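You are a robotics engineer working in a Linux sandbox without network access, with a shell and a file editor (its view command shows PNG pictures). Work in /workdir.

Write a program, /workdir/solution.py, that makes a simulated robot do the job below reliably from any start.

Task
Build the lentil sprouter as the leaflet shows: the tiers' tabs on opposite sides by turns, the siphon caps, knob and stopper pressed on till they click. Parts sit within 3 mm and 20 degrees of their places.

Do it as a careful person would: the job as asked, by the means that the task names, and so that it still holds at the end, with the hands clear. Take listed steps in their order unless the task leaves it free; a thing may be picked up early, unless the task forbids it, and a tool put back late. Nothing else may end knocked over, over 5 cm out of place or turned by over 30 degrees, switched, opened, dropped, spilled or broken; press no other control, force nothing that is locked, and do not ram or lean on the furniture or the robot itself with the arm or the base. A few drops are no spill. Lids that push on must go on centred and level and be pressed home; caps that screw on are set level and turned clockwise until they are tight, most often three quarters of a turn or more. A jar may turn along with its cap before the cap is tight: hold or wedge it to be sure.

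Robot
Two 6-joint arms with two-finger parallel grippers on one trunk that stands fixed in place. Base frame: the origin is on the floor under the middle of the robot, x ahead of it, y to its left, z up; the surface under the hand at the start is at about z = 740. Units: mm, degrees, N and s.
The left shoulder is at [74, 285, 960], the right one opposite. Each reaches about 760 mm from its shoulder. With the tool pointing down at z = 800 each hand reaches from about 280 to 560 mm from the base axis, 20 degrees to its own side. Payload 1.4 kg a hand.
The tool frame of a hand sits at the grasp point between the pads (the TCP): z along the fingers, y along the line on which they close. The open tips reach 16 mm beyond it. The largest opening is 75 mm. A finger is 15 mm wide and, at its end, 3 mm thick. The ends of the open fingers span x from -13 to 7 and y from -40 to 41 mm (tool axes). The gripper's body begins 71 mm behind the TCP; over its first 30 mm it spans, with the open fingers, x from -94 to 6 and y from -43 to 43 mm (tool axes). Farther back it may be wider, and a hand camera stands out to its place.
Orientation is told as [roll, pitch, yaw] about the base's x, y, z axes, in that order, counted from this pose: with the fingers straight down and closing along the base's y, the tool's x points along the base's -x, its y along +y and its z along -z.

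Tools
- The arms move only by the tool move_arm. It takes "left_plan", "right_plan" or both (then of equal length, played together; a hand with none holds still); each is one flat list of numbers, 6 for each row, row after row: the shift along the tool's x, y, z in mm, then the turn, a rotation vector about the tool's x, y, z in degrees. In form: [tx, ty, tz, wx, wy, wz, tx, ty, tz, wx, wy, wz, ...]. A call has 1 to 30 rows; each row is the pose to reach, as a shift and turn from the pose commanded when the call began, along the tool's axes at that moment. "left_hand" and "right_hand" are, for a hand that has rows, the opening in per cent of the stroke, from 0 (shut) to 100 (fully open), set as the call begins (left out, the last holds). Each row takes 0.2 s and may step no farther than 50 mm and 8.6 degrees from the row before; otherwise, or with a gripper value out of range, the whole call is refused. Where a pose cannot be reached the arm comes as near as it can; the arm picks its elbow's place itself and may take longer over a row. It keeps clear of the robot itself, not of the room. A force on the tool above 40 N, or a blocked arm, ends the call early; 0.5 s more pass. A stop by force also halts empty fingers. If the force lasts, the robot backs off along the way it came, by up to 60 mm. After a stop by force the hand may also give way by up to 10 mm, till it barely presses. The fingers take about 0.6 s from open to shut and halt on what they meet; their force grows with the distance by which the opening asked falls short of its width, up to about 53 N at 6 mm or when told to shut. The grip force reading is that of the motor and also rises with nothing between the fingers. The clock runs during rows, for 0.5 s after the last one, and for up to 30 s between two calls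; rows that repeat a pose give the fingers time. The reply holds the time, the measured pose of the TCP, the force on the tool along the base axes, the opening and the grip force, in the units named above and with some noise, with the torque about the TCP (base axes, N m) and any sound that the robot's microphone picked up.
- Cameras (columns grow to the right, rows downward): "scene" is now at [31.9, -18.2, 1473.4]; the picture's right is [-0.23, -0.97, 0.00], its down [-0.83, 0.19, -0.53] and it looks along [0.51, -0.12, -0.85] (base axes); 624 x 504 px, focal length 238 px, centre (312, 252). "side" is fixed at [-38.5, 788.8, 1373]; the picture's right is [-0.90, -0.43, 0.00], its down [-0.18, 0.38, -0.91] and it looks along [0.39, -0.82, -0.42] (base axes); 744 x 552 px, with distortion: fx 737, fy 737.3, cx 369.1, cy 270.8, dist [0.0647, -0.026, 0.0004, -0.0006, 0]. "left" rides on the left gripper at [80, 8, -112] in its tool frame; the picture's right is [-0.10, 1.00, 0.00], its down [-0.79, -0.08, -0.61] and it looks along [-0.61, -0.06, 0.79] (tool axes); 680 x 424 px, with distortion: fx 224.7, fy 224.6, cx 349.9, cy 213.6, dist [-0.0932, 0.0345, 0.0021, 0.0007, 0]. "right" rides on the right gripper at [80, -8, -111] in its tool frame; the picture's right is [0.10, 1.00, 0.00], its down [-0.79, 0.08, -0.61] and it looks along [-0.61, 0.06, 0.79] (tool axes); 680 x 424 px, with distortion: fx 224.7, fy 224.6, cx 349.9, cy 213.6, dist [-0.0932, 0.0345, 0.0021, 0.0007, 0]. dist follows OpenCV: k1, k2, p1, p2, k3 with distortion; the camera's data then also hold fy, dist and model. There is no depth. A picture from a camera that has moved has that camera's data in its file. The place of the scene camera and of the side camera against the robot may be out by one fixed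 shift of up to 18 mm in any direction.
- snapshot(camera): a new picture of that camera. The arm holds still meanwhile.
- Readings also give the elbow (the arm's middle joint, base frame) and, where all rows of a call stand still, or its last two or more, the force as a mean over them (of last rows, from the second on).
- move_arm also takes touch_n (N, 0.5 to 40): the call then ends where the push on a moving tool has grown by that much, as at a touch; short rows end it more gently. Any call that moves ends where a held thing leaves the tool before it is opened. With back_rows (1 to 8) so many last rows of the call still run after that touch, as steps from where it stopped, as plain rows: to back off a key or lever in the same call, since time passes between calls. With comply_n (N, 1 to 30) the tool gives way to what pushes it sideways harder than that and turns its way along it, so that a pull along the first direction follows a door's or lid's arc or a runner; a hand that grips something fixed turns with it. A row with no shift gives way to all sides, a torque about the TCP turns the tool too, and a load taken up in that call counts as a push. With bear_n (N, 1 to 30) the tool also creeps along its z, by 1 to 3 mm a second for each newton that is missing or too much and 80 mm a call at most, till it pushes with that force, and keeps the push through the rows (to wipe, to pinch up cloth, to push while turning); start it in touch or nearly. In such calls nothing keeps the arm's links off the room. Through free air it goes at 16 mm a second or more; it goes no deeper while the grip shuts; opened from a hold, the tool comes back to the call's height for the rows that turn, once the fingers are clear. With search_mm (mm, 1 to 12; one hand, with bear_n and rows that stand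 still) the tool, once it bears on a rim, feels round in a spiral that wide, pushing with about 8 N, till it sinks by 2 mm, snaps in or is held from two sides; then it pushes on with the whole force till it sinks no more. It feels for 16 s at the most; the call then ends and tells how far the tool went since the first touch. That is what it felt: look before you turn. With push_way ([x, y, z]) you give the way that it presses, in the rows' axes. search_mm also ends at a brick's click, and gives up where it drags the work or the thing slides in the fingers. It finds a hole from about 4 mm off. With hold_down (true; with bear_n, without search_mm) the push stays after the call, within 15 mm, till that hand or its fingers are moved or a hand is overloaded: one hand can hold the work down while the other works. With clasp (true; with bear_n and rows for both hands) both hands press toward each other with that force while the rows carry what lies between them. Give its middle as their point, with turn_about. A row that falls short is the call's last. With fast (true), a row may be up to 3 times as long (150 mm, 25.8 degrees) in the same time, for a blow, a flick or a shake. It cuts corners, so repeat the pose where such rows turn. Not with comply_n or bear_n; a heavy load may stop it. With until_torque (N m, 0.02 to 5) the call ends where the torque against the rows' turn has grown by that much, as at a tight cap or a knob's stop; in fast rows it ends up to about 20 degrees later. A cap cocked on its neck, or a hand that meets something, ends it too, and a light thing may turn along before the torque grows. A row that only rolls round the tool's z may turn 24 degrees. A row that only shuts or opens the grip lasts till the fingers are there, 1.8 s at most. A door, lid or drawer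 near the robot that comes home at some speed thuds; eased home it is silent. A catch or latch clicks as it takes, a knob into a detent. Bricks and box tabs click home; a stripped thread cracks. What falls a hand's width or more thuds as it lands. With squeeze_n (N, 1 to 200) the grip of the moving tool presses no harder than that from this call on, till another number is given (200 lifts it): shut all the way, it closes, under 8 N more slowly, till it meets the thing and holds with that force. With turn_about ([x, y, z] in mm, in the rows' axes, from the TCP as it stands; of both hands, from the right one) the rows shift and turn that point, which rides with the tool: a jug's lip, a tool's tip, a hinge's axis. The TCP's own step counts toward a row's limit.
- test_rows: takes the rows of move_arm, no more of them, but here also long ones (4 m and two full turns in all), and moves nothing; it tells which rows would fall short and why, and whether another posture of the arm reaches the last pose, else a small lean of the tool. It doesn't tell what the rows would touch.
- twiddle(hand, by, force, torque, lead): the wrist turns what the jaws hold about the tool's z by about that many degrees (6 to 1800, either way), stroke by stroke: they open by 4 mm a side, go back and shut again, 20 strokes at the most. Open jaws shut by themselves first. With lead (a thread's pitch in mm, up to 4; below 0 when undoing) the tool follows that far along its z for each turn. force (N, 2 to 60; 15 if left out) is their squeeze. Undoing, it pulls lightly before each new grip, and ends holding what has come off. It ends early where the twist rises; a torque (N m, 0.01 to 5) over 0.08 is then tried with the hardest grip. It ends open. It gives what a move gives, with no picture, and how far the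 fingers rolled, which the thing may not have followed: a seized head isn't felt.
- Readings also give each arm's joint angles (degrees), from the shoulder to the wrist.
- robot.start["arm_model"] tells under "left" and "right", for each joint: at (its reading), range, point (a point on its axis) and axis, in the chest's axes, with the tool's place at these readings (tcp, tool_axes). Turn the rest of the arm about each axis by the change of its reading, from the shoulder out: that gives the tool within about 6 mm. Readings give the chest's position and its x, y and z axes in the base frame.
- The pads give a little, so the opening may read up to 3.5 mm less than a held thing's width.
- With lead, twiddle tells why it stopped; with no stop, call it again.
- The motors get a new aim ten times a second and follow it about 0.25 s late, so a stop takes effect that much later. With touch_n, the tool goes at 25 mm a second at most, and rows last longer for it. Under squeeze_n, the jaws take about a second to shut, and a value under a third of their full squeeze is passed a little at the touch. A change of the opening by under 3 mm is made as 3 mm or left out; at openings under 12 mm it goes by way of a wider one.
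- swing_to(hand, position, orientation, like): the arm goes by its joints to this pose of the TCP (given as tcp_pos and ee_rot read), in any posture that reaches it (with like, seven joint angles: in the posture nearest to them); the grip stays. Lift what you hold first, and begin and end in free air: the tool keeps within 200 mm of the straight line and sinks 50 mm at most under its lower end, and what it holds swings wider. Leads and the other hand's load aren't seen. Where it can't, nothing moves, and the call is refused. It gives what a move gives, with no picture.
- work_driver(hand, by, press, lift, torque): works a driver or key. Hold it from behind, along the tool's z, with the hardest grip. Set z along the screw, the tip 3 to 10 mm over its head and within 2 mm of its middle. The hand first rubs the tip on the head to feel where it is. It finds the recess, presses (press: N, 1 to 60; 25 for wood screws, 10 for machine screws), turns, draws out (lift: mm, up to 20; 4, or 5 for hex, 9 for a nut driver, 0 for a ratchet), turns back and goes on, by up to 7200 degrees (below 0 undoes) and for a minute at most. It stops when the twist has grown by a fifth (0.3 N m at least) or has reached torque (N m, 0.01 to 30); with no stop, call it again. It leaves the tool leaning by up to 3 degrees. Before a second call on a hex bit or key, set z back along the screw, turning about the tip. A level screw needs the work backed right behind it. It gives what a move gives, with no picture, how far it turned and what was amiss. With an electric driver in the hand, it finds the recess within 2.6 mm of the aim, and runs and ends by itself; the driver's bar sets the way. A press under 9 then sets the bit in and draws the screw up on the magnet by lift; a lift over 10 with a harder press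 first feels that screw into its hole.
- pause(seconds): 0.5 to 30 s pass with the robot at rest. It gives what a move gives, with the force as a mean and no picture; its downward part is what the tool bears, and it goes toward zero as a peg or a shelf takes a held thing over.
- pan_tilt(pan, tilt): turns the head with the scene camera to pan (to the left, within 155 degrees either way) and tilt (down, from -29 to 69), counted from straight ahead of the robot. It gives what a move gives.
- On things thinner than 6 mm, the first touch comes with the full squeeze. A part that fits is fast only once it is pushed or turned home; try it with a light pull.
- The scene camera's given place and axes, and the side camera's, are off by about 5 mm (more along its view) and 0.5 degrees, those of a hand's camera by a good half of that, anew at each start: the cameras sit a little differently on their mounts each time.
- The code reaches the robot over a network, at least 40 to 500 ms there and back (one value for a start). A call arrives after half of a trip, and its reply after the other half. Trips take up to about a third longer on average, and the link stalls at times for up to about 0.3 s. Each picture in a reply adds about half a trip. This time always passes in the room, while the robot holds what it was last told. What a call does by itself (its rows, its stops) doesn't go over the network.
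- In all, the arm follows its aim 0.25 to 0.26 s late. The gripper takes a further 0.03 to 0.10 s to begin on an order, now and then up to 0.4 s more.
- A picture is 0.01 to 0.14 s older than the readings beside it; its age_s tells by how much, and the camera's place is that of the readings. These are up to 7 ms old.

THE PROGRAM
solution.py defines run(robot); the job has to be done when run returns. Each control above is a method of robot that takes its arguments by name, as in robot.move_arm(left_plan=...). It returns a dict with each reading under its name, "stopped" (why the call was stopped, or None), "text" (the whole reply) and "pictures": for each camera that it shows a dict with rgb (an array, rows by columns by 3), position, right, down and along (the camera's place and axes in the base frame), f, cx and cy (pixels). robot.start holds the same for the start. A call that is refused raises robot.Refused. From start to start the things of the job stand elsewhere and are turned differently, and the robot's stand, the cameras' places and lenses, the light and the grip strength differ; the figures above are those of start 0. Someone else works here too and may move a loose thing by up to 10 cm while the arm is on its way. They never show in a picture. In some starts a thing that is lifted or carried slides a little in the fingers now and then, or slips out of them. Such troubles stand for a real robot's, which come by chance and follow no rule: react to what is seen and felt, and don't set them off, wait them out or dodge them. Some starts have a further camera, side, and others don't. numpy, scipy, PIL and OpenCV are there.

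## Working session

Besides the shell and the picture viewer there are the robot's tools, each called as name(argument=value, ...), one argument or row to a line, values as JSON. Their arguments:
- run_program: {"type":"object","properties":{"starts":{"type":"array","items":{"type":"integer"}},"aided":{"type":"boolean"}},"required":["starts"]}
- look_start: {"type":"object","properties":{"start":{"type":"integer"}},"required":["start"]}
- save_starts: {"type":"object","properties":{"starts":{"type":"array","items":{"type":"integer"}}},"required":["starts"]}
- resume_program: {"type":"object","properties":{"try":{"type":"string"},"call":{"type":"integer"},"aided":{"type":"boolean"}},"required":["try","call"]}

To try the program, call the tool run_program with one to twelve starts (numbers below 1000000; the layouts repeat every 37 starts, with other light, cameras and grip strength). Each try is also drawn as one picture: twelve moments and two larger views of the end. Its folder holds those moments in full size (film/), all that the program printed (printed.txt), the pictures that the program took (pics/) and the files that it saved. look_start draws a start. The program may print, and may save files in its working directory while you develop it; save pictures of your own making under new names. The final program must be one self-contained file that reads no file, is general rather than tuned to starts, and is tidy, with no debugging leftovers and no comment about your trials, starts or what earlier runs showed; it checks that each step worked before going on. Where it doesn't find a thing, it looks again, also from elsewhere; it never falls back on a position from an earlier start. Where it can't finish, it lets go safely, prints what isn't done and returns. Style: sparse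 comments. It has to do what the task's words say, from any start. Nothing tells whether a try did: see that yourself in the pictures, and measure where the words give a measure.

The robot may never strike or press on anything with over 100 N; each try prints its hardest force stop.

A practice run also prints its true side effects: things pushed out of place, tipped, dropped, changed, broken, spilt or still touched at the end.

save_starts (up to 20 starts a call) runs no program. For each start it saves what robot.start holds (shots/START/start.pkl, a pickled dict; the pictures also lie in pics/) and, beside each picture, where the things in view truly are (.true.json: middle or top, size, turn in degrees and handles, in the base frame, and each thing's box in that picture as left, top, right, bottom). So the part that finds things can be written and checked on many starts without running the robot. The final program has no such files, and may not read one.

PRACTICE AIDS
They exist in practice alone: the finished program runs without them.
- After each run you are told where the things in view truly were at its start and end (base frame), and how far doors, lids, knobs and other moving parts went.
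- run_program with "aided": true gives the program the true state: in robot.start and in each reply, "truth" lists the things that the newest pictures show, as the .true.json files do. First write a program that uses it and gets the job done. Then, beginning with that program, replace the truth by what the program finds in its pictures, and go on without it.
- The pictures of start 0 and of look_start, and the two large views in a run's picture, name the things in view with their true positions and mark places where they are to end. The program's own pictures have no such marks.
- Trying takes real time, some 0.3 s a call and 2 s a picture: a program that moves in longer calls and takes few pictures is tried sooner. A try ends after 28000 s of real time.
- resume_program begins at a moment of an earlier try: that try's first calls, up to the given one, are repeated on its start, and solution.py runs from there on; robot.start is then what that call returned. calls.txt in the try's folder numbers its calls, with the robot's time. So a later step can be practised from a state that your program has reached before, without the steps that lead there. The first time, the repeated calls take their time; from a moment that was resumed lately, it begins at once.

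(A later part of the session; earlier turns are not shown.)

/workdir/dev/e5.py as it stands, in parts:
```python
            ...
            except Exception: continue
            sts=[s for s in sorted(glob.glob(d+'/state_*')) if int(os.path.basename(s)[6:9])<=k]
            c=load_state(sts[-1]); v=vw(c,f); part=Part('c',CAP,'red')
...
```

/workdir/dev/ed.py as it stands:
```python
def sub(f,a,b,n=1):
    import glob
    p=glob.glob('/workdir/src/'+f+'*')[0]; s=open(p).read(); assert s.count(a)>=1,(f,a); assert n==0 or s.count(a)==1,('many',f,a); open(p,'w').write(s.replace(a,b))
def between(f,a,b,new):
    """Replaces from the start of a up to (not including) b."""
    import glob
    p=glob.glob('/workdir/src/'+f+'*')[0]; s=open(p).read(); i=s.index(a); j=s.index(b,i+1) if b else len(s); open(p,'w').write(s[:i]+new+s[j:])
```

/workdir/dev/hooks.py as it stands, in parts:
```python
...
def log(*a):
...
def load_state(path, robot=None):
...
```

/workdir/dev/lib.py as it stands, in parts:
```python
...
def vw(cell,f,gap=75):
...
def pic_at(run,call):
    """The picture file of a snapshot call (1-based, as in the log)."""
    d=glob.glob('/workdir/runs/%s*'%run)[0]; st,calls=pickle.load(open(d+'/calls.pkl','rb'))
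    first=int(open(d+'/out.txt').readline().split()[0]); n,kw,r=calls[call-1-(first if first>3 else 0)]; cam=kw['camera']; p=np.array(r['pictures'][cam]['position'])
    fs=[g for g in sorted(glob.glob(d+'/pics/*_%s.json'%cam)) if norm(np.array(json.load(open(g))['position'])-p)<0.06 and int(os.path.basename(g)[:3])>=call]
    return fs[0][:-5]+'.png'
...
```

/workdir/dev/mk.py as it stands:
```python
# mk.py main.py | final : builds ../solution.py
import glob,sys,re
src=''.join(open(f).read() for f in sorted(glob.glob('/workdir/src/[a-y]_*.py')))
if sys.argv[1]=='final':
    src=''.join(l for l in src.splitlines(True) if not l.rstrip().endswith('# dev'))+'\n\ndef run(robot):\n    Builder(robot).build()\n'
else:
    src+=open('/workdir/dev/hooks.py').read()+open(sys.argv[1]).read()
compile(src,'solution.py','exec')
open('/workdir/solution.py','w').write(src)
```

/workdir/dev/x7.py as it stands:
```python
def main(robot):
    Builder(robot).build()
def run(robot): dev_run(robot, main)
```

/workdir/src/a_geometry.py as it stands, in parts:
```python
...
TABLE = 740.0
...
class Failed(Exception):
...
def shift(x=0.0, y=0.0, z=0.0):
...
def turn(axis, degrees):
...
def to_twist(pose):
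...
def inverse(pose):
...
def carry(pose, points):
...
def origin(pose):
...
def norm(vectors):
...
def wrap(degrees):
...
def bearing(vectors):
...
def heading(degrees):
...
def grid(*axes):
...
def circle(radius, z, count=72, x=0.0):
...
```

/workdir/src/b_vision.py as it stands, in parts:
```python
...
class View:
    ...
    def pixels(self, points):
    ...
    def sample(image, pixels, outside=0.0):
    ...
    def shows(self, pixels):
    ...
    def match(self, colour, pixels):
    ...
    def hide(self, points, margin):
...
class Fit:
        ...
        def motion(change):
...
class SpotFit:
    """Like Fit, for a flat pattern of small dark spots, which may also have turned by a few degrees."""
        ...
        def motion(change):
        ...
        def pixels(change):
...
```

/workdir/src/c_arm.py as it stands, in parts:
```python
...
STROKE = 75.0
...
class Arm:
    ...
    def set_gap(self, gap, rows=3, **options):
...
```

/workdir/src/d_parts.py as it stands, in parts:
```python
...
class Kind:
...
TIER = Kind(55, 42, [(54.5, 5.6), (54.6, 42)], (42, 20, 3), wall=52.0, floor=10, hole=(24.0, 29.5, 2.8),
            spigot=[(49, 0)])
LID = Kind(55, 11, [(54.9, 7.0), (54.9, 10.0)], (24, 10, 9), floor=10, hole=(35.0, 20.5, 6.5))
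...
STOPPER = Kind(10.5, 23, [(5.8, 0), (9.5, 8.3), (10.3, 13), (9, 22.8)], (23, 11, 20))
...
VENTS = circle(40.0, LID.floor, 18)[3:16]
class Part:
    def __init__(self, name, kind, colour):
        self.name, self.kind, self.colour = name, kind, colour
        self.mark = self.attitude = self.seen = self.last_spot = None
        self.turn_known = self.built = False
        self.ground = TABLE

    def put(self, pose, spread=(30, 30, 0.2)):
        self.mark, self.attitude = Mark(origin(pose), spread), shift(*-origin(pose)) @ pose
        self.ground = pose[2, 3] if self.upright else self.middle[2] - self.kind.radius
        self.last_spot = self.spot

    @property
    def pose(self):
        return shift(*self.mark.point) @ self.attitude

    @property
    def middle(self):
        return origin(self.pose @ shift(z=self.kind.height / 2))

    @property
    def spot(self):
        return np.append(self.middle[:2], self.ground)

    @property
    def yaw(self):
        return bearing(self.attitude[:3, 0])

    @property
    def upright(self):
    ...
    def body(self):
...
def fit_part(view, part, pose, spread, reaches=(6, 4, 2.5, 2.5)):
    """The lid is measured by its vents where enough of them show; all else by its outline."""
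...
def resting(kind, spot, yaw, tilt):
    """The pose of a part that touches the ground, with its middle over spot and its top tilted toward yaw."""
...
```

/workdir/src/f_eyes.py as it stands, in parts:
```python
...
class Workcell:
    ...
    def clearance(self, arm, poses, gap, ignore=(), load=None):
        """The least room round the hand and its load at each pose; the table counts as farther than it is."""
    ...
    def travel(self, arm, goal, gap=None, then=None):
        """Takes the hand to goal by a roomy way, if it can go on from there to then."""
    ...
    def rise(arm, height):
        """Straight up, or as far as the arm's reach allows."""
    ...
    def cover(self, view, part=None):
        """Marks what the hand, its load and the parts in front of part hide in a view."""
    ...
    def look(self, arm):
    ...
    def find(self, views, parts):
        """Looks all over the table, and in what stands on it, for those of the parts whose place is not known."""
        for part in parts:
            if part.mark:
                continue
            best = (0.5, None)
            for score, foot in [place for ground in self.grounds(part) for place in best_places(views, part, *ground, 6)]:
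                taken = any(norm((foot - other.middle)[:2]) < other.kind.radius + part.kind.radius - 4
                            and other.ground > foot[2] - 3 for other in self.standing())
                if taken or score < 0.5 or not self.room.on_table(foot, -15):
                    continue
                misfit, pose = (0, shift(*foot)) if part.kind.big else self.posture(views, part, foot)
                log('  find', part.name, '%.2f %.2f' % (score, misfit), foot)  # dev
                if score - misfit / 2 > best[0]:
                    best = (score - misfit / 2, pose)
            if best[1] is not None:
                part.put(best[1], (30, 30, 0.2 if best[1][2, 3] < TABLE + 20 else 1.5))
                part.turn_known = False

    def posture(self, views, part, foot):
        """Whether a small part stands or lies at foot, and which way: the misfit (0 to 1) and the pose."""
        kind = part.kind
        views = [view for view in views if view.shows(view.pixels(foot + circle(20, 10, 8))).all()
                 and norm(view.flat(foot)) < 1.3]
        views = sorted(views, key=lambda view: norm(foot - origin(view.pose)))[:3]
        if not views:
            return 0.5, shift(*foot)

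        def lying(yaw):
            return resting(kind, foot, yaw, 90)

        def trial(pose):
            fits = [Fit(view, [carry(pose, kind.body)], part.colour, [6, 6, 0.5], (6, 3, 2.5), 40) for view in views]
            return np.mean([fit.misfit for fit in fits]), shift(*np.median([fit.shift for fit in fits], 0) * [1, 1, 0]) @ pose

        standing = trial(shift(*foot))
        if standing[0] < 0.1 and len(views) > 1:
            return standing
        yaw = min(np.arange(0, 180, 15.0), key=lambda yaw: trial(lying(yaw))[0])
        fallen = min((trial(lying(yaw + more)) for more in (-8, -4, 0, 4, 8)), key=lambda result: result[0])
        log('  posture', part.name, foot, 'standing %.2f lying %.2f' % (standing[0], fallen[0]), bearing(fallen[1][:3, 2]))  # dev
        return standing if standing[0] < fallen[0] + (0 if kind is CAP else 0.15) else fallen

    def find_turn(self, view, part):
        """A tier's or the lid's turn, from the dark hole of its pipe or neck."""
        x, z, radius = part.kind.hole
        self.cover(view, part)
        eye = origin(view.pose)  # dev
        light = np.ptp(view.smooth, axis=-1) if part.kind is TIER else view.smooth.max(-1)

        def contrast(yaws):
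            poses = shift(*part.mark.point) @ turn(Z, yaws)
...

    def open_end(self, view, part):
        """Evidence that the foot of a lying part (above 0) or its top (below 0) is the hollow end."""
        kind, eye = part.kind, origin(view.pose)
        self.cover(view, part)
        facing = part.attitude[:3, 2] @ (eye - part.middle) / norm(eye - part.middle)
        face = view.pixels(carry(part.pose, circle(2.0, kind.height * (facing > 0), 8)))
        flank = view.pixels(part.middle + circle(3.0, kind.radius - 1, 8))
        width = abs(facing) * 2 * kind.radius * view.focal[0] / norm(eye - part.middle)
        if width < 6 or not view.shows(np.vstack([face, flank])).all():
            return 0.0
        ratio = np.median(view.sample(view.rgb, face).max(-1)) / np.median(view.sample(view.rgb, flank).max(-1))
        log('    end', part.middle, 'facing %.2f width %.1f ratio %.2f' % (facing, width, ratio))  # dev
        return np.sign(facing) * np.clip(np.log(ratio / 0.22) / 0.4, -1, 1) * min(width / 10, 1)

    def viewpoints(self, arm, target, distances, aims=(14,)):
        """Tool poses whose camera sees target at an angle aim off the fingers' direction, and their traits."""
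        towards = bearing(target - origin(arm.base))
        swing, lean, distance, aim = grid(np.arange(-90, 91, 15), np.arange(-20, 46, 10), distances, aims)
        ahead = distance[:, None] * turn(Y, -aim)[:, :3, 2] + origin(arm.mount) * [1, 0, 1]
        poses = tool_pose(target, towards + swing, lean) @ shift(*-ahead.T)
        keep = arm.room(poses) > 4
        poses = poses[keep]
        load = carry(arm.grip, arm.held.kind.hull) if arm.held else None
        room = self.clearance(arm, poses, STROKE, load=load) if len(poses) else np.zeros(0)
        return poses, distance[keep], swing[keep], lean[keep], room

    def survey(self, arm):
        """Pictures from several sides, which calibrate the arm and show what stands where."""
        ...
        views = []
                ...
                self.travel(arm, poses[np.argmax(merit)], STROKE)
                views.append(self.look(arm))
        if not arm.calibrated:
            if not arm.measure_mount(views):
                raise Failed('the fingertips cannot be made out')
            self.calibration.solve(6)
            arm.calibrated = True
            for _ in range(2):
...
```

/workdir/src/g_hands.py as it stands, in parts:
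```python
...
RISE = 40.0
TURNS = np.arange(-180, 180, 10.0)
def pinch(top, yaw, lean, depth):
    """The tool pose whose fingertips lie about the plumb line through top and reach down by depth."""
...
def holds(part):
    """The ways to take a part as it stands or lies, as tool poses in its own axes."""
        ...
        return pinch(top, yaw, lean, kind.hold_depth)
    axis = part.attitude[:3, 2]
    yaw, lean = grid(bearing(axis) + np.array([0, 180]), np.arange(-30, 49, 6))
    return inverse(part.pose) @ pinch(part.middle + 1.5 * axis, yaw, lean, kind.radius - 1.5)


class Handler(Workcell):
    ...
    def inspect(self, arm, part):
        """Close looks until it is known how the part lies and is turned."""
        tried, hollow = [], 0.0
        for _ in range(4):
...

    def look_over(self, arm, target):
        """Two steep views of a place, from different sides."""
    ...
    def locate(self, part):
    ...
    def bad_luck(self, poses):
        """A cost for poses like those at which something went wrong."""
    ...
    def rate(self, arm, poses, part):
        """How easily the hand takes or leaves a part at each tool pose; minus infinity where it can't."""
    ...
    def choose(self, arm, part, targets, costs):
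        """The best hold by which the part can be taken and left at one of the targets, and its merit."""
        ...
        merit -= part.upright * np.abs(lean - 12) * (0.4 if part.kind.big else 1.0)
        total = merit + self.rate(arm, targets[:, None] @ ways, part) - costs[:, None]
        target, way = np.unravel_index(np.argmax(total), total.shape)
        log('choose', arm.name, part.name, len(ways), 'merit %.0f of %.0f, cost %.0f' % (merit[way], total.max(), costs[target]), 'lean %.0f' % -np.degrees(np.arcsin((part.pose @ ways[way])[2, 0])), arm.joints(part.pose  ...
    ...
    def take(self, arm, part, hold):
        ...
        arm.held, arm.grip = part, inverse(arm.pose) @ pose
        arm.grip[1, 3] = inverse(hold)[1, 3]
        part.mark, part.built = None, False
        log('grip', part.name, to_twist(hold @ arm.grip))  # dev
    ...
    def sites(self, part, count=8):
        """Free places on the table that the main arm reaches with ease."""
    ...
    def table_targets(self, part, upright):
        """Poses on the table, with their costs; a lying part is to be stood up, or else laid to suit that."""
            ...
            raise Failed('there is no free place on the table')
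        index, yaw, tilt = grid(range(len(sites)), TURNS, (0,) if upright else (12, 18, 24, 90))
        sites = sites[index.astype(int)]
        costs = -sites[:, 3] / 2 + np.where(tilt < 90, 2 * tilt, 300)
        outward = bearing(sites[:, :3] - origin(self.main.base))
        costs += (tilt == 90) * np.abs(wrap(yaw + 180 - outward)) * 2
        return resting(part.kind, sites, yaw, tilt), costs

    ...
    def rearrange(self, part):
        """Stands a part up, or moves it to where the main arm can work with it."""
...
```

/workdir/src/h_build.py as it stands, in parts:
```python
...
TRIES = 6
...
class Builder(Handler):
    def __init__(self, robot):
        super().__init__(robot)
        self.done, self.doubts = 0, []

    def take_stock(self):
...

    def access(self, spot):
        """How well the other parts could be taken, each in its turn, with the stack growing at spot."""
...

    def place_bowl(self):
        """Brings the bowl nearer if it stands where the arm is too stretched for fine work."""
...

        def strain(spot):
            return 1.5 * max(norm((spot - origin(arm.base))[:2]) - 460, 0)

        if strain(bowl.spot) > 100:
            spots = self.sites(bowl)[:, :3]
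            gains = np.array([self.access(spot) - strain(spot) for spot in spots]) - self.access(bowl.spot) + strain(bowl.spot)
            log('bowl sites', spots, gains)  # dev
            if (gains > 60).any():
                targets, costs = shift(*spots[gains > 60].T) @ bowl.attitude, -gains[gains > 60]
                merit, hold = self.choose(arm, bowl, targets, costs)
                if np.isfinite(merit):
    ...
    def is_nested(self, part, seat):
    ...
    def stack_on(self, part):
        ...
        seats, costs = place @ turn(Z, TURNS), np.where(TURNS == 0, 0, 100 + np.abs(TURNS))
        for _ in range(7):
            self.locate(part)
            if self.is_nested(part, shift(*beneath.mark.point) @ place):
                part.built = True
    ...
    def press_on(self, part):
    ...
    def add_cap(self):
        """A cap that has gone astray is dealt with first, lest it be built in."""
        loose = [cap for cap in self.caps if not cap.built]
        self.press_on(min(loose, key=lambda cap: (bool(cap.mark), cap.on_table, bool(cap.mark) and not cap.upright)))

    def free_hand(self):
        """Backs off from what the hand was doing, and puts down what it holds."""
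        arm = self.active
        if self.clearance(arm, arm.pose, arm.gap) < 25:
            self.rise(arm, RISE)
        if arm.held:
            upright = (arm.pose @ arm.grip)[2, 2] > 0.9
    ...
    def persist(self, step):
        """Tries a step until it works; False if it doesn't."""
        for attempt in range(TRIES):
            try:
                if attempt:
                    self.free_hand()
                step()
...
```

```bash
cd /workdir/dev; python - <<'E'
from ed import *
sub('d', "        self.turn_known = self.built = False\n", "        self.turn_known = self.built = self.tumbled = False\n")
sub('d', "        self.ground = pose[2, 3] if self.upright else self.middle[2] - self.kind.radius\n",
 "        self.ground = self.middle[2] - (self.kind.radius if self.lying else self.kind.height / 2)\n")
sub('d', """    @property
    def on_table(self):""", """    @property
    def lying(self):
        return abs(self.attitude[2, 2]) < 0.9

    @property
    def flipped(self):
        return self.pose @ shift(z=self.kind.height) @ turn(Y, 180)

    @property
    def on_table(self):""")
between('f', "    def open_end(", "    def viewpoints(", '''    def right_way(self, view, part):
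        """Evidence, from -1 to 1, that a small part's top and foot are not the other way round."""
        kind, eye = part.kind, origin(view.pose)
        self.cover(view, part)
        if kind is STOPPER:
            misfits = [fit_part(view, part, pose, (6, 6, 1)).misfit for pose in (part.pose, part.flipped)]
            log('    end', part.middle, 'misfits', misfits)  # dev
            return np.clip((misfits[1] - misfits[0]) / 0.1, -1, 1)
        # Caps and the knob have a bore in the foot, which is darker than its rim.
        facing = part.attitude[:3, 2] @ (eye - part.middle) / norm(eye - part.middle)
        faces = part.pose @ shift(*grid((-1, 0, 1), (-1, 0, 1), [kind.height * (facing > 0)]))
        bore, rim = (view.pixels(carry(faces, circle(share * kind.radius, 0, 16))) for share in (0.2, 0.73))
        width = abs(facing) * 2 * kind.radius * view.focal[0] / norm(eye - part.middle)
        if width < 6 or not view.shows(rim).all():
            return 0.0
        light = view.rgb.max(-1) + 1e-3
        ratio = (view.sample(light, bore).mean(1) / np.percentile(view.sample(light, rim), 30, axis=1)).min()
        log('    end', part.middle, 'facing %.2f width %.1f ratio %.2f' % (facing, width, ratio))  # dev
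        return np.sign(facing) * np.clip(np.log(ratio / 0.77) / 0.17, -1, 1) * min(width / 10, 1)

''')
between('f', "    def find_turn(", "    def right_way(", '''    def tab_at(self, view, part, yaws):
        """How much the view shows a tier's tab, beyond its outline, at each of these turns."""
        self.cover(view)
        view.hide(part.body(), 2)
        poses = shift(*part.mark.point) @ turn(Z, yaws)
        middle, left, right = (view.pixels(carry(poses, np.column_stack(grid((62, 66, 70), [y], (18, 24, 31)))))
                               for y in (0, 19, -19))
        beside = np.minimum(*(view.match(part.colour, side) * view.shows(side) for side in (left, right)))
        return ((view.match(part.colour, middle) - beside) * view.shows(middle)).mean(1)

    def find_turn(self, view, part):
        """Finds a tier's or the lid's turn from its tab and the dark hole of its pipe or neck; gives the hole."""
        x, z, radius = part.kind.hole
        yaws = np.arange(0, 360, 1.5)
        poses = shift(*part.mark.point) @ turn(Z, yaws)
        tab = self.tab_at(view, part, yaws) if part.kind is TIER else 0 * yaws
        self.cover(view, part)
        light = np.ptp(view.smooth, axis=-1) if part.kind is TIER else view.smooth.max(-1)
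        inner = view.pixels(carry(poses, circle(0.45 * radius, z, 6, x)))
        outer = view.pixels(carry(poses, circle(radius + 1.6, z, 12, x)))
        ring = np.percentile(view.sample(light, outer), 35, axis=1)
        hole = np.log((ring + 0.05) / (view.sample(light, inner).mean(1) + 0.05)) * view.shows(outer).all(1)
        strength = hole + 0.4 * ndimage.gaussian_filter1d(tab, 1.5, mode='wrap')
        best = np.argmax(strength - 9 * part.built * (np.abs(wrap(yaws - part.yaw)) > 25))
        rival = strength[np.abs(wrap(yaws - yaws[best])) > 20].max()
        spot = origin(poses[best] @ shift(x, 0, z))
        for _ in range(3 if hole[best] > 0.22 else 0):
            patch = spot + np.vstack([circle(k * (radius + 1.2) / 5, 0, 6 * k) for k in range(1, 6)])
            values = view.sample(light, view.pixels(patch))
            weight = np.maximum((values.min() + np.percentile(values[-30:], 35)) / 2 - values, 0) + 1e-9
            spot = weight @ patch / weight.sum()
        offset = spot - part.mark.point
        log('    turn', part.name, 'd %.0f strength %.2f hole %.2f tab %.2f rival %.2f yaw %.1f -> %.1f r %.1f' % (norm(spot - origin(view.pose)), strength[best], hole[best], tab[best], rival, wrap(yaws[best]), bearing(offset), norm(offset[:2])))  # dev
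        if strength[best] < max(0.22, 1.8 * rival) or abs(norm(offset[:2]) - x) > radius:
            return None
        part.attitude, part.turn_known = turn(Z, bearing(offset)), True
        if part.kind is LID:
            fit = SpotFit(view, part.pose, VENTS, (3, 3, 2))
            if fit.quality > 0.7:
                part.attitude = turn(Z, bearing((fit.motion @ part.attitude)[:3, 0]))
        return spot

''')
sub('f', """            if best[1] is not None:
                part.put(""", """            if best[1] is not None:
                part.tumbled = part.last_spot is not None
                part.put(""")
sub('f', """        standing = trial(shift(*foot))
        if standing[0] < 0.1 and len(views) > 1:
            return standing
        yaw = min(np.arange(0, 180, 15.0), key=lambda yaw: trial(lying(yaw))[0])
""", """        standing = trial(shift(*foot))
        if standing[0] < 0.1 and len(views) > 1:
            return standing
        if kind is STOPPER:
            standing = min(standing, trial(resting(kind, foot, 0, 180)), key=lambda result: result[0])
        yaw = min(np.arange(0, 360 if kind is STOPPER else 180, 15.0), key=lambda yaw: trial(lying(yaw))[0])
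""")
sub('g', """    axis = part.attitude[:3, 2]
    yaw, lean = grid(bearing(axis) + np.array([0, 180]), np.arange(-30, 49, 6))
    return inverse(part.pose) @ pinch(part.middle + 1.5 * axis, yaw, lean, kind.radius - 1.5)
""", """    if not part.lying:
        return inverse(part.pose) @ pinch(part.mark.point, *grid(TURNS, np.arange(-30, 56, 5)), kind.height - 6)
    axis = part.attitude[:3, 2]
    way, skew, lean = grid((0, 180), (0, 10, -10, 20, -20), np.arange(-30, 49, 6))
    return inverse(part.pose) @ pinch(part.middle + 1.5 * axis, bearing(axis) + way + skew, lean, kind.radius - 1.5)


def squared(part, tool):
    \"\"\"The pose of a part once it is gripped: the pads turn a lying one into line.\"\"\"
    skew = wrap(2 * (bearing(tool[..., :3, 1]) + 90 - bearing(part.attitude[:3, 2]))) / 2
    return shift(*part.middle) @ turn(Z, skew * part.lying) @ shift(*-part.middle) @ part.pose
""")
sub('g', """        total = merit + self.rate(arm, targets[:, None] @ ways, part) - costs[:, None]
""", """        grips = inverse(squared(part, part.pose @ ways)) @ part.pose @ ways
        merit -= 3 * norm(to_twist(inverse(grips) @ ways)[:, 3:])
        total = merit + self.rate(arm, targets[:, None] @ grips, part) - costs[:, None]
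""")
sub('g', """        self.look(arm)
        pose = part.pose if part.mark else planned
        arm.set_gap(0, 4)
""", """        self.look(arm)
        if not part.mark:
            raise Failed(f'the {part.name} has been moved')
        pose = squared(part, arm.pose)
        arm.set_gap(0, 4)
""")
sub('g', "        arm.grip[1, 3] = inverse(hold)[1, 3]\n", "        arm.grip[1, 3] = inverse(hold)[1, 3] if part.kind.wall else 0\n")
sub('g', "(0,) if upright else (12, 18, 24, 90))", "(0,) if upright else (12, 18, 24, 90, 105, 120))")
sub('g', """        costs = -sites[:, 3] / 2 + np.where(tilt < 90, 2 * tilt, 300)
        outward = bearing(sites[:, :3] - origin(self.main.base))
        costs += (tilt == 90) * np.abs(wrap(yaw + 180 - outward)) * 2
""", """        outward = bearing(sites[:, :3] - origin(self.main.base))
        costs = 2 * tilt - sites[:, 3] / 2 + (tilt > 45) * (120 + 2 * np.abs(wrap(yaw + 180 - outward)))
""")
between('g', "        tried, hollow = [], 0.0", "    def look_over(", '''        tried, trust = [], 2.0 if part.kind is STOPPER and part.upright and not part.tumbled else 0.0
        for attempt in range(4):
            poses, distance, swing, lean, room = self.viewpoints(arm, part.middle, (200, 230, 260, 300, 350), (8, 16))
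            if not len(poses):
                break
            merit = np.minimum(room, 25) * 6 - distance / 2 - np.abs(swing) / 5 - self.bad_luck(poses)
            if part.upright and not (part.kind is STOPPER and part.tumbled):
                merit -= np.maximum(lean, 10)
            else:
                facing = (origin(poses @ arm.mount) - part.middle) @ part.attitude[:3, 2] / distance
                merit -= 150 * np.abs(np.abs(facing) - 0.7)
            for earlier in tried:
                merit += np.minimum(np.abs(swing - earlier), 45) * 2
            tried.append(swing[np.argmax(merit)])
            self.travel(arm, poses[np.argmax(merit)], None if arm.held or arm.gap > 20 else STROKE)
            view = self.look(arm)
            if not part.mark:
                return False
            if part.seen is not view:
                continue
            if not part.kind.big:
                trust += self.right_way(view, part)
                if trust < 0:
                    part.put(part.flipped, (2, 2, 0.2))
                trust = abs(trust)
                if trust > 0.6 - 0.15 * attempt:
                    return True
            elif part.built or not part.kind.hole or self.find_turn(view, part) is not None:
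                return True
        return False

''')
between('h', "    def access(self", "    def place_bowl(", '''    def prospects(self, spot):
        """How well each loose part could be taken in its turn, with the stack growing at spot."""
        merits = {}
        for part, height in zip(self.parts[1:], (50, 86, 122, 158, 158, 158, 158, 182, 200)):
            self.parts[0] = Part('stack', Kind(66, height, [(66, 0)], (0, 0, 0)), None)
            self.parts[0].put(shift(*spot))
            if part.mark and not part.built:
                merits[part] = np.clip(self.rate(self.main, part.pose @ holds(part), part).max(), 0, 190)
        self.parts[0] = self.bowl
        return merits

    def make_room(self):
        """Moves away the parts that the stack would shut in as it grows."""
        for part, merit in self.prospects(self.bowl.spot).items():
            if merit < 130 and part.mark and self.rate(self.main, part.pose @ holds(part), part).max() > merit + 30:
                log('make room', part.name, merit)  # dev
                self.locate(part)
                self.rearrange(part)

''')
sub('h', """        def strain(spot):
            return 1.5 * max(norm((spot - origin(arm.base))[:2]) - 460, 0)

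        if strain(bowl.spot) > 100:
            spots = self.sites(bowl)[:, :3]
            gains = np.array([self.access(spot) - strain(spot) for spot in spots]) - self.access(bowl.spot) + strain(bowl.spot)
""", """        def strain(spot):
            return 1.5 * max(norm((spot - origin(arm.base))[:2]) - 460, 0)

        def worth(spot):
            return sum(self.prospects(spot).values()) - strain(spot)

        if strain(bowl.spot) > 100:
            spots = self.sites(bowl)[:, :3]
            gains = np.array([worth(spot) for spot in spots]) - worth(bowl.spot)
""")
sub('h', """        for _ in range(7):
            self.locate(part)
            if self.is_nested(""", """        if not self.troubles:
            self.make_room()
        for _ in range(7):
            self.locate(part)
            if self.is_nested(""")
sub('h', "        self.done, self.doubts = 0, []\n", "        self.done, self.troubles, self.doubts = 0, 0, []\n")
sub('h', """        for attempt in range(TRIES):
            try:
                if attempt:
""", """        for self.troubles in range(TRIES):
            try:
                if self.troubles:
""")
sub('h', """        \"\"\"A cap that has gone astray is dealt with first, lest it be built in.\"\"\"
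        loose = [cap for cap in self.caps if not cap.built]
        self.press_on(min(loose, key=lambda cap: (bool(cap.mark), cap.on_table, bool(cap.mark) and not cap.upright)))
""", """        \"\"\"Takes a cap that has gone astray first, lest it be built in, or else one that the stack will get in the way of.\"\"\"
        def leisure(cap):
            return norm(cap.spot - self.bowl.spot) - 40 * cap.lying - 1000 * (not cap.on_table) if cap.mark else -np.inf

        self.press_on(min((cap for cap in self.caps if not cap.built), key=leisure))
""")
sub('h', """        if self.clearance(arm, arm.pose, arm.gap) < 25:
            self.rise(arm, RISE)
""", """        if not arm.held and arm.gap < 30:
            arm.set_gap(30)
        if self.clearance(arm, arm.pose, arm.gap) < 25 or arm.pose[2, 3] < TABLE + 90:
            self.rise(arm, RISE)
""")
sub('h', "    def free_hand", "    def free_hand")
E
sed -i 's/for p in cell.parts: p.__dict__.setdefault(.ground., TABLE)/for p in cell.parts: p.__dict__.setdefault("tumbled", False)\n    cell.troubles = 0/' hooks.py
cat > e6.py <<'E'
exec(open('lib.py').read())
import time
for d in sorted(glob.glob('../runs/027_*')):
    run=os.path.basename(d); seen=set()
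    for l in open(d+'/out.txt'):
        w=l.split()
        if len(w)>2 and w[2]=='turn' and (int(w[0])<100 or int(w[0])>330) and int(w[0])>30:
            k=int(w[0]); f=pic_at(run,k)
            sts=[s for s in sorted(glob.glob(d+'/state_*')) if int(os.path.basename(s)[6:9])<=k+1]
            c=load_state(sts[-1]); v=vw(c,f); p=[p for p in c.parts if p.name.startswith(w[3])][0]
            if not p.mark: continue
            fit=fit_part(v,p,p.pose,(10,10,3),(12,8,4,2.5,2.5))
            if fit.quality<0.7: continue
            p.put(fit.motion@p.pose); print(run,k,w[-3],end=' '); c.find_turn(v,p)
c=load_state(glob.glob('../runs/027_start7/state_416*')[0]); t=time.time(); print([(p.name,round(m)) for p,m in c.prospects(c.bowl.spot).items()],time.time()-t)
for cap in c.caps:
    if not cap.built: t=time.time(); c.choose(c.main,cap,*c.table_targets(cap,False)); print(time.time()-t)
E
python e6.py | cut -c1-170; python mk.py x7.py
```

```text
027_start4 32 -10.3     turn green tier d 215 strength 0.31 hole 0.31 tab 0.00 rival 0.07 yaw -10.5 -> -10.3 r 24.0
027_start4 64 -91.1     turn green tier d 202 strength 0.92 hole 0.53 tab 1.00 rival 0.03 yaw -91.5 -> -91.4 r 23.7
027_start4 82 -92.6     turn green tier d 169 strength 0.79 hole 0.56 tab 0.56 rival 0.08 yaw -93.0 -> -92.8 r 23.6
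027_start4 99 88.9     turn yellow tier d 213 strength 0.70 hole 0.66 tab 0.11 rival 0.03 yaw 88.5 -> 89.0 r 23.4
027_start4 354 -94.4     turn orange tier d 160 strength 0.16 hole 0.16 tab 0.00 rival 0.08 yaw -91.5 -> -91.5 r 24.0
027_start4 503 -90.2     turn orange tier d 170 strength 0.70 hole 0.52 tab 0.44 rival 0.08 yaw -91.5 -> -90.4 r 23.8
027_start4 598 -90.9     turn orange tier d 155 strength 0.24 hole 0.24 tab 0.00 rival 0.15 yaw -88.5 -> -91.5 r 22.4
027_start4 691 -89.3     turn orange tier d 171 strength 0.81 hole 0.59 tab 0.56 rival 0.04 yaw -91.5 -> -90.2 r 23.9
027_start7 32 10.6     turn green tier d 204 strength 0.28 hole 0.28 tab 0.00 rival 0.03 yaw 9.0 -> 10.7 r 23.2
027_start7 76 21.7     turn green tier d 208 strength 0.18 hole 0.18 tab 0.00 rival 0.09 yaw 21.0 -> 21.0 r 24.0
027_start7 79 62.9     turn green tier d 256 strength 0.34 hole 0.11 tab 0.67 rival 0.21 yaw 24.0 -> 24.0 r 24.0
027_start7 82 19.8     turn green tier d 275 strength 0.10 hole 0.10 tab 0.00 rival 0.02 yaw 21.0 -> 21.0 r 24.0
027_start7 85 79.2     turn green tier d 215 strength 0.18 hole 0.18 tab 0.00 rival 0.16 yaw 85.5 -> 85.5 r 24.0
027_start7 360 -52.1     turn green tier d 203 strength 0.75 hole 0.67 tab 0.22 rival 0.09 yaw -52.5 -> -51.9 r 23.4
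027_start7 380 -50.2     turn green tier d 170 strength 0.55 hole 0.55 tab 0.00 rival 0.09 yaw -51.0 -> -50.6 r 23.5
027_start7 394 99.2     turn yellow tier d 195 strength 1.46 hole 1.15 tab 0.78 rival 0.04 yaw 99.0 -> 99.5 r 23.9
027_start7 415 130.6     turn yellow tier d 183 strength 1.50 hole 1.10 tab 1.00 rival 0.08 yaw 130.5 -> 130.6 r 24.2
027_start7 495 129.7     turn yellow tier d 175 strength 1.52 hole 1.13 tab 1.00 rival 0.38 yaw 130.5 -> 129.9 r 23.9
027_start7 516 54.5     turn orange tier d 204 strength 0.56 hole 0.52 tab 0.11 rival 0.01 yaw 54.0 -> 54.4 r 23.1
027_start7 541 -61.1     turn orange tier d 192 strength 1.29 hole 0.94 tab 0.89 rival 0.13 yaw -61.5 -> -61.1 r 24.0
027_start7 590 -49.9     turn orange tier d 205 strength 0.50 hole 0.46 tab 0.11 rival 0.04 yaw -49.5 -> -50.0 r 23.5
027_start7 632 -49.4     turn orange tier d 167 strength 0.53 hole 0.53 tab 0.00 rival 0.01 yaw -49.5 -> -49.5 r 23.5
027_start7 645 -27.4     turn lid d 251 strength 0.43 hole 0.43 tab 0.00 rival 0.09 yaw -28.5 -> -27.4 r 32.0
027_start7 671 -51.2     turn lid d 204 strength 1.30 hole 1.30 tab 0.00 rival 0.11 yaw -52.5 -> -51.2 r 32.0
[('orange tier', 190), ('lid', 190), ('siphon cap', 190), ('siphon cap', 109), ('knob', 190), ('stopper', 190)] 0.567847728729248
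choose left siphon cap 10 merit 144 of 61, cost 275 lean -12 [-31.46  73.87  40.1   62.96  81.39 112.38] [-39.7   38.14 111.3   43.51  88.71  16.5 ]
2.4786133766174316
choose left siphon cap 29 merit 231 of 457, cost -11 lean 48 [-28.25  28.48 146.91 -41.63  89.2   -4.91] [-49.98  32.53 131.15  24.41  63.46  74.83]
10.777402877807617
```

```bash
cd /workdir/dev; python - <<'E'
from ed import *
sub('g', """    axis = part.attitude[:3, 2]
    way, skew, lean = grid((0, 180), (0, 10, -10, 20, -20), np.arange(-30, 49, 6))
    return inverse(part.pose) @ pinch(part.middle + 1.5 * axis, bearing(axis) + way + skew, lean, kind.radius - 1.5)
""", """    way, skew, lean = grid((0, 180), (0, 10, -10, 20, -20), np.arange(-30, 49, 6))
    along = bearing(part.attitude[:3, 2]) + skew
    return inverse(part.pose) @ pinch(part.middle + 1.5 * heading(along), along + way, lean, kind.radius - 1.5)
""")
sub('f', "        strength = hole + 0.4 * ndimage.gaussian_filter1d(tab, 1.5, mode='wrap')\n",
 "        strength = part.turns = 0.7 * part.turns + hole + 0.6 * ndimage.gaussian_filter1d(tab, 1.5, mode='wrap')\n")
sub('d', "        self.last_spot = self.spot\n", "        self.last_spot, self.turns = self.spot, 0.0\n")
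sub('d', "        self.ground = TABLE\n", "        self.ground, self.turns = TABLE, 0.0\n")
E
sed -i 's/p.__dict__.setdefault("tumbled", False)/p.__dict__.setdefault("tumbled", False); p.__dict__.setdefault("turns", 0.0)/' hooks.py
python e6.py | cut -c1-170 | tail -5; python mk.py x7.py
```

```text
[('orange tier', 190), ('lid', 190), ('siphon cap', 190), ('siphon cap', 118), ('knob', 190), ('stopper', 190)] 0.5993237495422363
choose left siphon cap 10 merit 145 of 61, cost 275 lean -12 [-31.47  74.12  39.59  63.23  81.39 112.36] [-39.62  38.16 111.27  43.52  88.69  16.58]
1.8404414653778076
choose left siphon cap 28 merit 231 of 457, cost -11 lean 48 [-28.25  28.48 146.91 -41.63  89.2   -4.91] [-49.98  32.53 131.15  24.41  63.46  74.83]
4.51992654800415
```

run_program(
  starts=[4,7,6,8],
  aided=true,
)

```text
start 4: the program ran to its end; ended at 176 s after 110 calls; force stops 0; side effects: none; picture: runs/028_start4/film.png
truly, at the start (base frame, mm): sprouter catch bowl middle [614.0, -224.0, 765.0], turned -89.0 degrees; green sprouting tier middle [646.0, -396.0, 761.0], turned -9.0 degrees; yellow sprouting tier middle [459.0, 23.0, 761.0], turned 89.0 degrees; orange sprouting tier middle [647.0, -47.0, 761.0], turned 22.0 degrees; sprouter lid middle [470.0, -406.0, 752.0], turned -57.0 degrees; siphon cap middle [521.0, -154.0, 751.0], turned -52.0 degrees; siphon cap middle [451.0, -275.0, 751.0], turned -95.0 degrees; siphon cap middle [545.0, -318.0, 749.0], turned 149.0 degrees; wooden lid knob middle [393.0, -347.0, 754.0], turned -128.0 degrees; filler stopper middle [421.0, -235.0, 752.0], turned -110.0 degrees; vent cap middle [413.0, 153.0, 748.0], turned -89.0 degrees; stuffer crosshead middle [508.0, 214.0, 751.0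], turned -85.0 degrees; wing nut middle [416.0, 293.0, 750.0], turned -59.0 degrees; hand wheel middle [604.0, 151.0, 752.0], turned -89.0 degrees
truly, at the end (base frame, mm): sprouter catch bowl middle [556.0, -225.0, 765.0], turned -92.0 degrees; green sprouting tier middle [556.0, -235.0, 805.0], turned -92.0 degrees; yellow sprouting tier middle [459.0, 23.0, 761.0], turned 89.0 degrees; orange sprouting tier middle [647.0, -47.0, 761.0], turned 22.0 degrees; sprouter lid middle [470.0, -406.0, 752.0], turned -57.0 degrees; siphon cap middle [521.0, -154.0, 751.0], turned -52.0 degrees; siphon cap middle [451.0, -275.0, 751.0], turned -95.0 degrees; siphon cap middle [545.0, -318.0, 749.0], turned 149.0 degrees; wooden lid knob middle [393.0, -347.0, 754.0], turned -128.0 degrees; filler stopper middle [421.0, -235.0, 752.0], turned -110.0 degrees; wing nut middle [415.0, 378.0, 750.0], turned -119.0 degrees; stuffing nozzle middle [445.0, 478.0, 751.0], turned -89.0 degrees; wing nut middle [416.0, 293.0, 750.0], turned -59.0 degrees
Trouble: neither hand can take the siphon cap.
Trouble: neither hand can take the siphon cap.
Trouble: neither hand can take the siphon cap.
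Trouble: neither hand can take the siphon cap.
Trouble: neither hand can take the siphon cap.
Trouble: neither hand can take the siphon cap.
Trouble: the arm cannot get there.
Trouble: the arm cannot get there.
Trouble: the arm cannot get there.
Not done: pressing a cap into the green tier, stacking the yellow tier, pressing a cap into the yellow tier, stacking the orange tier, pressing a cap into the orange tier, putting the lid on, pressing the knob on, pressing the stopper on.
calls 110 time 176.3 cpu 22

start 7: the program ran to its end; ended at 192 s after 111 calls; force stops 0; side effects: none; picture: runs/028_start7/film.png
truly, at the start (base frame, mm): sprouter catch bowl middle [543.0, 176.0, 765.0], turned -44.0 degrees; green sprouting tier middle [686.0, 61.0, 761.0], turned 10.0 degrees; yellow sprouting tier middle [294.0, 239.0, 761.0], turned 101.0 degrees; orange sprouting tier middle [440.0, 317.0, 761.0], turned 56.0 degrees; sprouter lid middle [592.0, -120.0, 752.0], turned -26.0 degrees; siphon cap middle [394.0, 118.0, 749.0], turned -26.0 degrees; siphon cap middle [446.0, 77.0, 751.0], turned -37.0 degrees; siphon cap middle [565.0, 62.0, 749.0], turned 52.0 degrees; wooden lid knob middle [363.0, 66.0, 754.0], turned -16.0 degrees; filler stopper middle [488.0, 29.0, 752.0], turned -84.0 degrees; hand wheel middle [270.0, 433.0, 752.0], turned -44.0 degrees; stuffer crosshead middle [157.0, 410.0, 751.0], turned -40.0 degrees; stuffer piston middle [234.0, 532.0, 822.0], turned -104.0 degrees
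truly, at the end (base frame, mm): sprouter catch bowl middle [543.0, 175.0, 765.0], turned -44.0 degrees; green sprouting tier middle [550.0, 167.0, 807.0], turned -48.0 degrees; yellow sprouting tier middle [294.0, 239.0, 761.0], turned 101.0 degrees; orange sprouting tier middle [440.0, 317.0, 761.0], turned 56.0 degrees; sprouter lid middle [592.0, -120.0, 752.0], turned -26.0 degrees; siphon cap middle [394.0, 118.0, 749.0], turned -26.0 degrees; siphon cap middle [446.0, 77.0, 751.0], turned -37.0 degrees; siphon cap middle [565.0, 62.0, 749.0], turned 52.0 degrees; wooden lid knob middle [363.0, 66.0, 754.0], turned -16.0 degrees; filler stopper middle [488.0, 29.0, 752.0], turned -84.0 degrees; leaflet middle [716.0, 354.0, 873.0], turned -44.0 degrees
Trouble: neither hand can take the siphon cap.
Trouble: neither hand can take the siphon cap.
Trouble: neither hand can take the siphon cap.
Trouble: neither hand can take the siphon cap.
Trouble: neither hand can take the siphon cap.
Trouble: neither hand can take the siphon cap.
Trouble: there is no free way for the hand.
Trouble: there is no free way for the hand.
Trouble: there is no free way for the hand.
Trouble: there is no free way for the hand.
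Trouble: there is no free way for the hand.
Trouble: there is no free way for the hand.
The hand could not be drawn back.
Not done: pressing a cap into the green tier, stacking the yellow tier, pressing a cap into the yellow tier, stacking the orange tier, pressing a cap into the orange tier, putting the lid on, pressing the knob on, pressing the stopper on.
calls 111 time 165.1 cpu 44

start 6: the program ran to its end; ended at 477 s after 287 calls; force stops 0; side effects: none; picture: runs/028_start6/film.png
truly, at the start (base frame, mm): sprouter catch bowl middle [579.0, -189.0, 765.0], turned -89.0 degrees; green sprouting tier middle [611.0, -360.0, 761.0], turned -9.0 degrees; yellow sprouting tier middle [430.0, 4.0, 761.0], turned 59.0 degrees; orange sprouting tier middle [606.0, -17.0, 761.0], turned 11.0 degrees; sprouter lid middle [425.0, -395.0, 752.0], turned -48.0 degrees; siphon cap middle [451.0, -260.0, 749.0], turned -44.0 degrees; siphon cap middle [500.0, -112.0, 751.0], turned -78.0 degrees; siphon cap middle [510.0, -303.0, 749.0], turned 45.0 degrees; wooden lid knob middle [353.0, -241.0, 754.0], turned 76.0 degrees; filler stopper middle [378.0, -126.0, 752.0], turned -161.0 degrees; vent cap middle [378.0, 188.0, 748.0], turned -89.0 degrees; stuffer crosshead middle [472.0, 250.0, 751.0], turned -85.0 degrees; hand wheel middle [568.0, 186.0, 752.0], turned -89.0 degrees; wing nut middle [381.0, 328.0, 750.0], turned -59.0 degrees
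truly, at the end (base frame, mm): sprouter catch bowl middle [579.0, -189.0, 765.0], turned -89.0 degrees; green sprouting tier middle [580.0, -199.0, 805.0], turned -89.0 degrees; yellow sprouting tier middle [581.0, -180.0, 841.0], turned 86.0 degrees; orange sprouting tier middle [606.0, -17.0, 761.0], turned 11.0 degrees; sprouter lid middle [425.0, -395.0, 752.0], turned -48.0 degrees; siphon cap middle [451.0, -260.0, 749.0], turned -44.0 degrees; siphon cap middle [580.0, -213.0, 805.0], turned 164.0 degrees; siphon cap middle [510.0, -303.0, 749.0], turned 45.0 degrees; wooden lid knob middle [353.0, -241.0, 754.0], turned 76.0 degrees; filler stopper middle [378.0, -126.0, 752.0], turned -161.0 degrees; wing nut middle [380.0, 413.0, 750.0], turned -119.0 degrees; wing nut middle [381.0, 328.0, 750.0], turned -59.0 degrees; stuffing nozzle middle [410.0, 514.0, 751.0], turned -89.0 degrees; vent cap middle [378.0, 188.0, 748.0], turned -89.0 degrees
Trouble: the yellow tier does not go in.
Trouble: neither hand can take the siphon cap.
Trouble: neither hand can take the siphon cap.
Trouble: neither hand can take the siphon cap.
Trouble: neither hand can take the siphon cap.
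Trouble: neither hand can take the siphon cap.
Trouble: neither hand can take the siphon cap.
Not done: pressing a cap into the yellow tier, stacking the orange tier, pressing a cap into the orange tier, putting the lid on, pressing the knob on, pressing the stopper on.
calls 287 time 476.7 cpu 38

start 8: the program ran to its end; ended at 138 s after 94 calls; force stops 0; side effects: none; picture: runs/028_start8/film.png
truly, at the start (base frame, mm): sprouter catch bowl middle [570.0, -209.0, 765.0], turned -118.0 degrees; green sprouting tier middle [546.0, -402.0, 761.0], turned -20.0 degrees; yellow sprouting tier middle [373.0, -39.0, 761.0], turned -136.0 degrees; orange sprouting tier middle [593.0, -6.0, 761.0], turned 48.0 degrees; sprouter lid middle [345.0, -451.0, 752.0], turned -25.0 degrees; siphon cap middle [404.0, -144.0, 749.0], turned -137.0 degrees; siphon cap middle [350.0, -221.0, 749.0], turned -144.0 degrees; siphon cap middle [443.0, -187.0, 749.0], turned 112.0 degrees; wooden lid knob middle [332.0, -139.0, 754.0], turned 114.0 degrees; filler stopper middle [341.0, -286.0, 752.0], turned 150.0 degrees; vent cap middle [343.0, 153.0, 748.0], turned -89.0 degrees; stuffer crosshead middle [437.0, 214.0, 751.0], turned -85.0 degrees; hand wheel middle [533.0, 151.0, 752.0], turned -89.0 degrees; wing nut middle [346.0, 293.0, 750.0], turned -59.0 degrees; stuffer piston middle [576.0, 246.0, 822.0], turned -149.0 degrees; wing nut middle [345.0, 378.0, 750.0], turned -119.0 degrees
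truly, at the end (base frame, mm): sprouter catch bowl middle [527.0, -161.0, 765.0], turned -118.0 degrees; green sprouting tier middle [528.0, -171.0, 805.0], turned -89.0 degrees; yellow sprouting tier middle [373.0, -39.0, 761.0], turned -136.0 degrees; orange sprouting tier middle [593.0, -6.0, 761.0], turned 48.0 degrees; sprouter lid middle [345.0, -451.0, 752.0], turned -25.0 degrees; siphon cap middle [404.0, -144.0, 749.0], turned -137.0 degrees; siphon cap middle [350.0, -221.0, 749.0], turned -144.0 degrees; siphon cap middle [443.0, -187.0, 749.0], turned 112.0 degrees; wooden lid knob middle [332.0, -139.0, 754.0], turned 114.0 degrees; filler stopper middle [341.0, -286.0, 752.0], turned 150.0 degrees; wing nut middle [345.0, 378.0, 750.0], turned -119.0 degrees; stuffing nozzle middle [374.0, 478.0, 751.0], turned -89.0 degrees; wing nut middle [346.0, 293.0, 750.0], turned -59.0 degrees; piston seal middle [436.0, 604.0, 745.0], turned -89.0 degrees; vent cap middle [343.0, 153.0, 748.0], turned -89.0 degrees
Trouble: neither hand can take the siphon cap.
Trouble: neither hand can take the siphon cap.
Trouble: neither hand can take the siphon cap.
Trouble: neither hand can take the siphon cap.
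Trouble: neither hand can take the siphon cap.
Trouble: neither hand can take the siphon cap.
Not done: pressing a cap into the green tier, stacking the yellow tier, pressing a cap into the yellow tier, stacking the orange tier, pressing a cap into the orange tier, putting the lid on, pressing the knob on, pressing the stopper on.
calls 94 time 138.3 cpu 21
```

```bash
cd /workdir/dev; grep -E " end |choose.*cap|make room" ../runs/028_start8/out.txt | cut -c1-170 | head -8; cat > e7.py <<'E'
exec(open('lib.py').read())
c=load_state(glob.glob('../runs/028_start8/state_*done3*')[0]); arm=c.main
for cap in c.caps:
    print(cap.middle,cap.lying,cap.upright,cap.attitude[:3,2])
    ways=holds(cap); picks=cap.pose@ways; print(np.isfinite(c.rate(arm,picks,cap)).sum(), len(ways))
    print(c.choose(arm,cap,*c.table_targets(cap,False))[0])
E
python e7.py | cut -c1-170
```

```text
 61   83.1     end [ 448.44 -184.39  749.01] facing 0.60 width 12.2 ratio 0.30
 61   83.1 choose right siphon cap 2 merit 127 of -inf, cost -14 lean -30 [-2.05 49.88 98.71 35.59 60.58 87.23] [-17.73  55.92 153.   -99.35  64.05  14.91]
 67   93.0     end [ 448.45 -184.08  748.99] facing 0.68 width 11.8 ratio 1.01
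 67   93.0 choose right siphon cap 2 merit 119 of -inf, cost -14 lean -30 [-1.9  49.7  99.2  35.18 60.57 87.75] [-17.81  55.98 152.84 -99.14  63.99  15.14]
 73  103.2     end [ 448.18 -184.37  749.03] facing -0.66 width 11.6 ratio 0.28
 73  103.2 choose right siphon cap 2 merit 122 of -inf, cost -14 lean -30 [-1.92 49.78 98.73 35.67 60.77 87.23] [-17.66  56.15 152.96 -99.56  64.14  14.83]
 79  114.9     end [ 448.19 -184.43  749.04] facing 0.74 width 13.0 ratio 1.00
 79  114.9 choose right siphon cap 2 merit 124 of -inf, cost -14 lean -30 [-2.   49.82 98.92 35.41 60.74 87.81] [-17.81  55.9  152.83 -99.03  63.87  15.29]
[ 448.49 -184.62  749.09] True False [-0.39  0.92  0.  ]
2 140
choose right siphon cap 2 merit 112 of 15, cost 301 lean -30 [-1.73 49.43 99.58 34.95 60.67 87.8 ] [-9.16 63.83 62.62 69.58 82.9  11.73]
14.590825121442663
[ 408.11 -143.03  749.14] True False [0.75 0.66 0.  ]
36 140
choose right siphon cap 36 merit 233 of 12, cost 423 lean 24 [ 22.47  31.08 121.58   5.45  82.85 -13.59] [  -2.39   39.28  103.44   42.07   81.96 -109.41]
11.716456903891867
[ 354.59 -219.71  749.05] True False [0.83 0.56 0.  ]
61 140
choose right siphon cap 61 merit 232 of 378, cost 10 lean -12 [ 18.9   44.81  99.35  48.5   93.28 -11.64] [ 12.69  38.82 117.17  15.62 143.82  81.13]
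377.65797193584706
```

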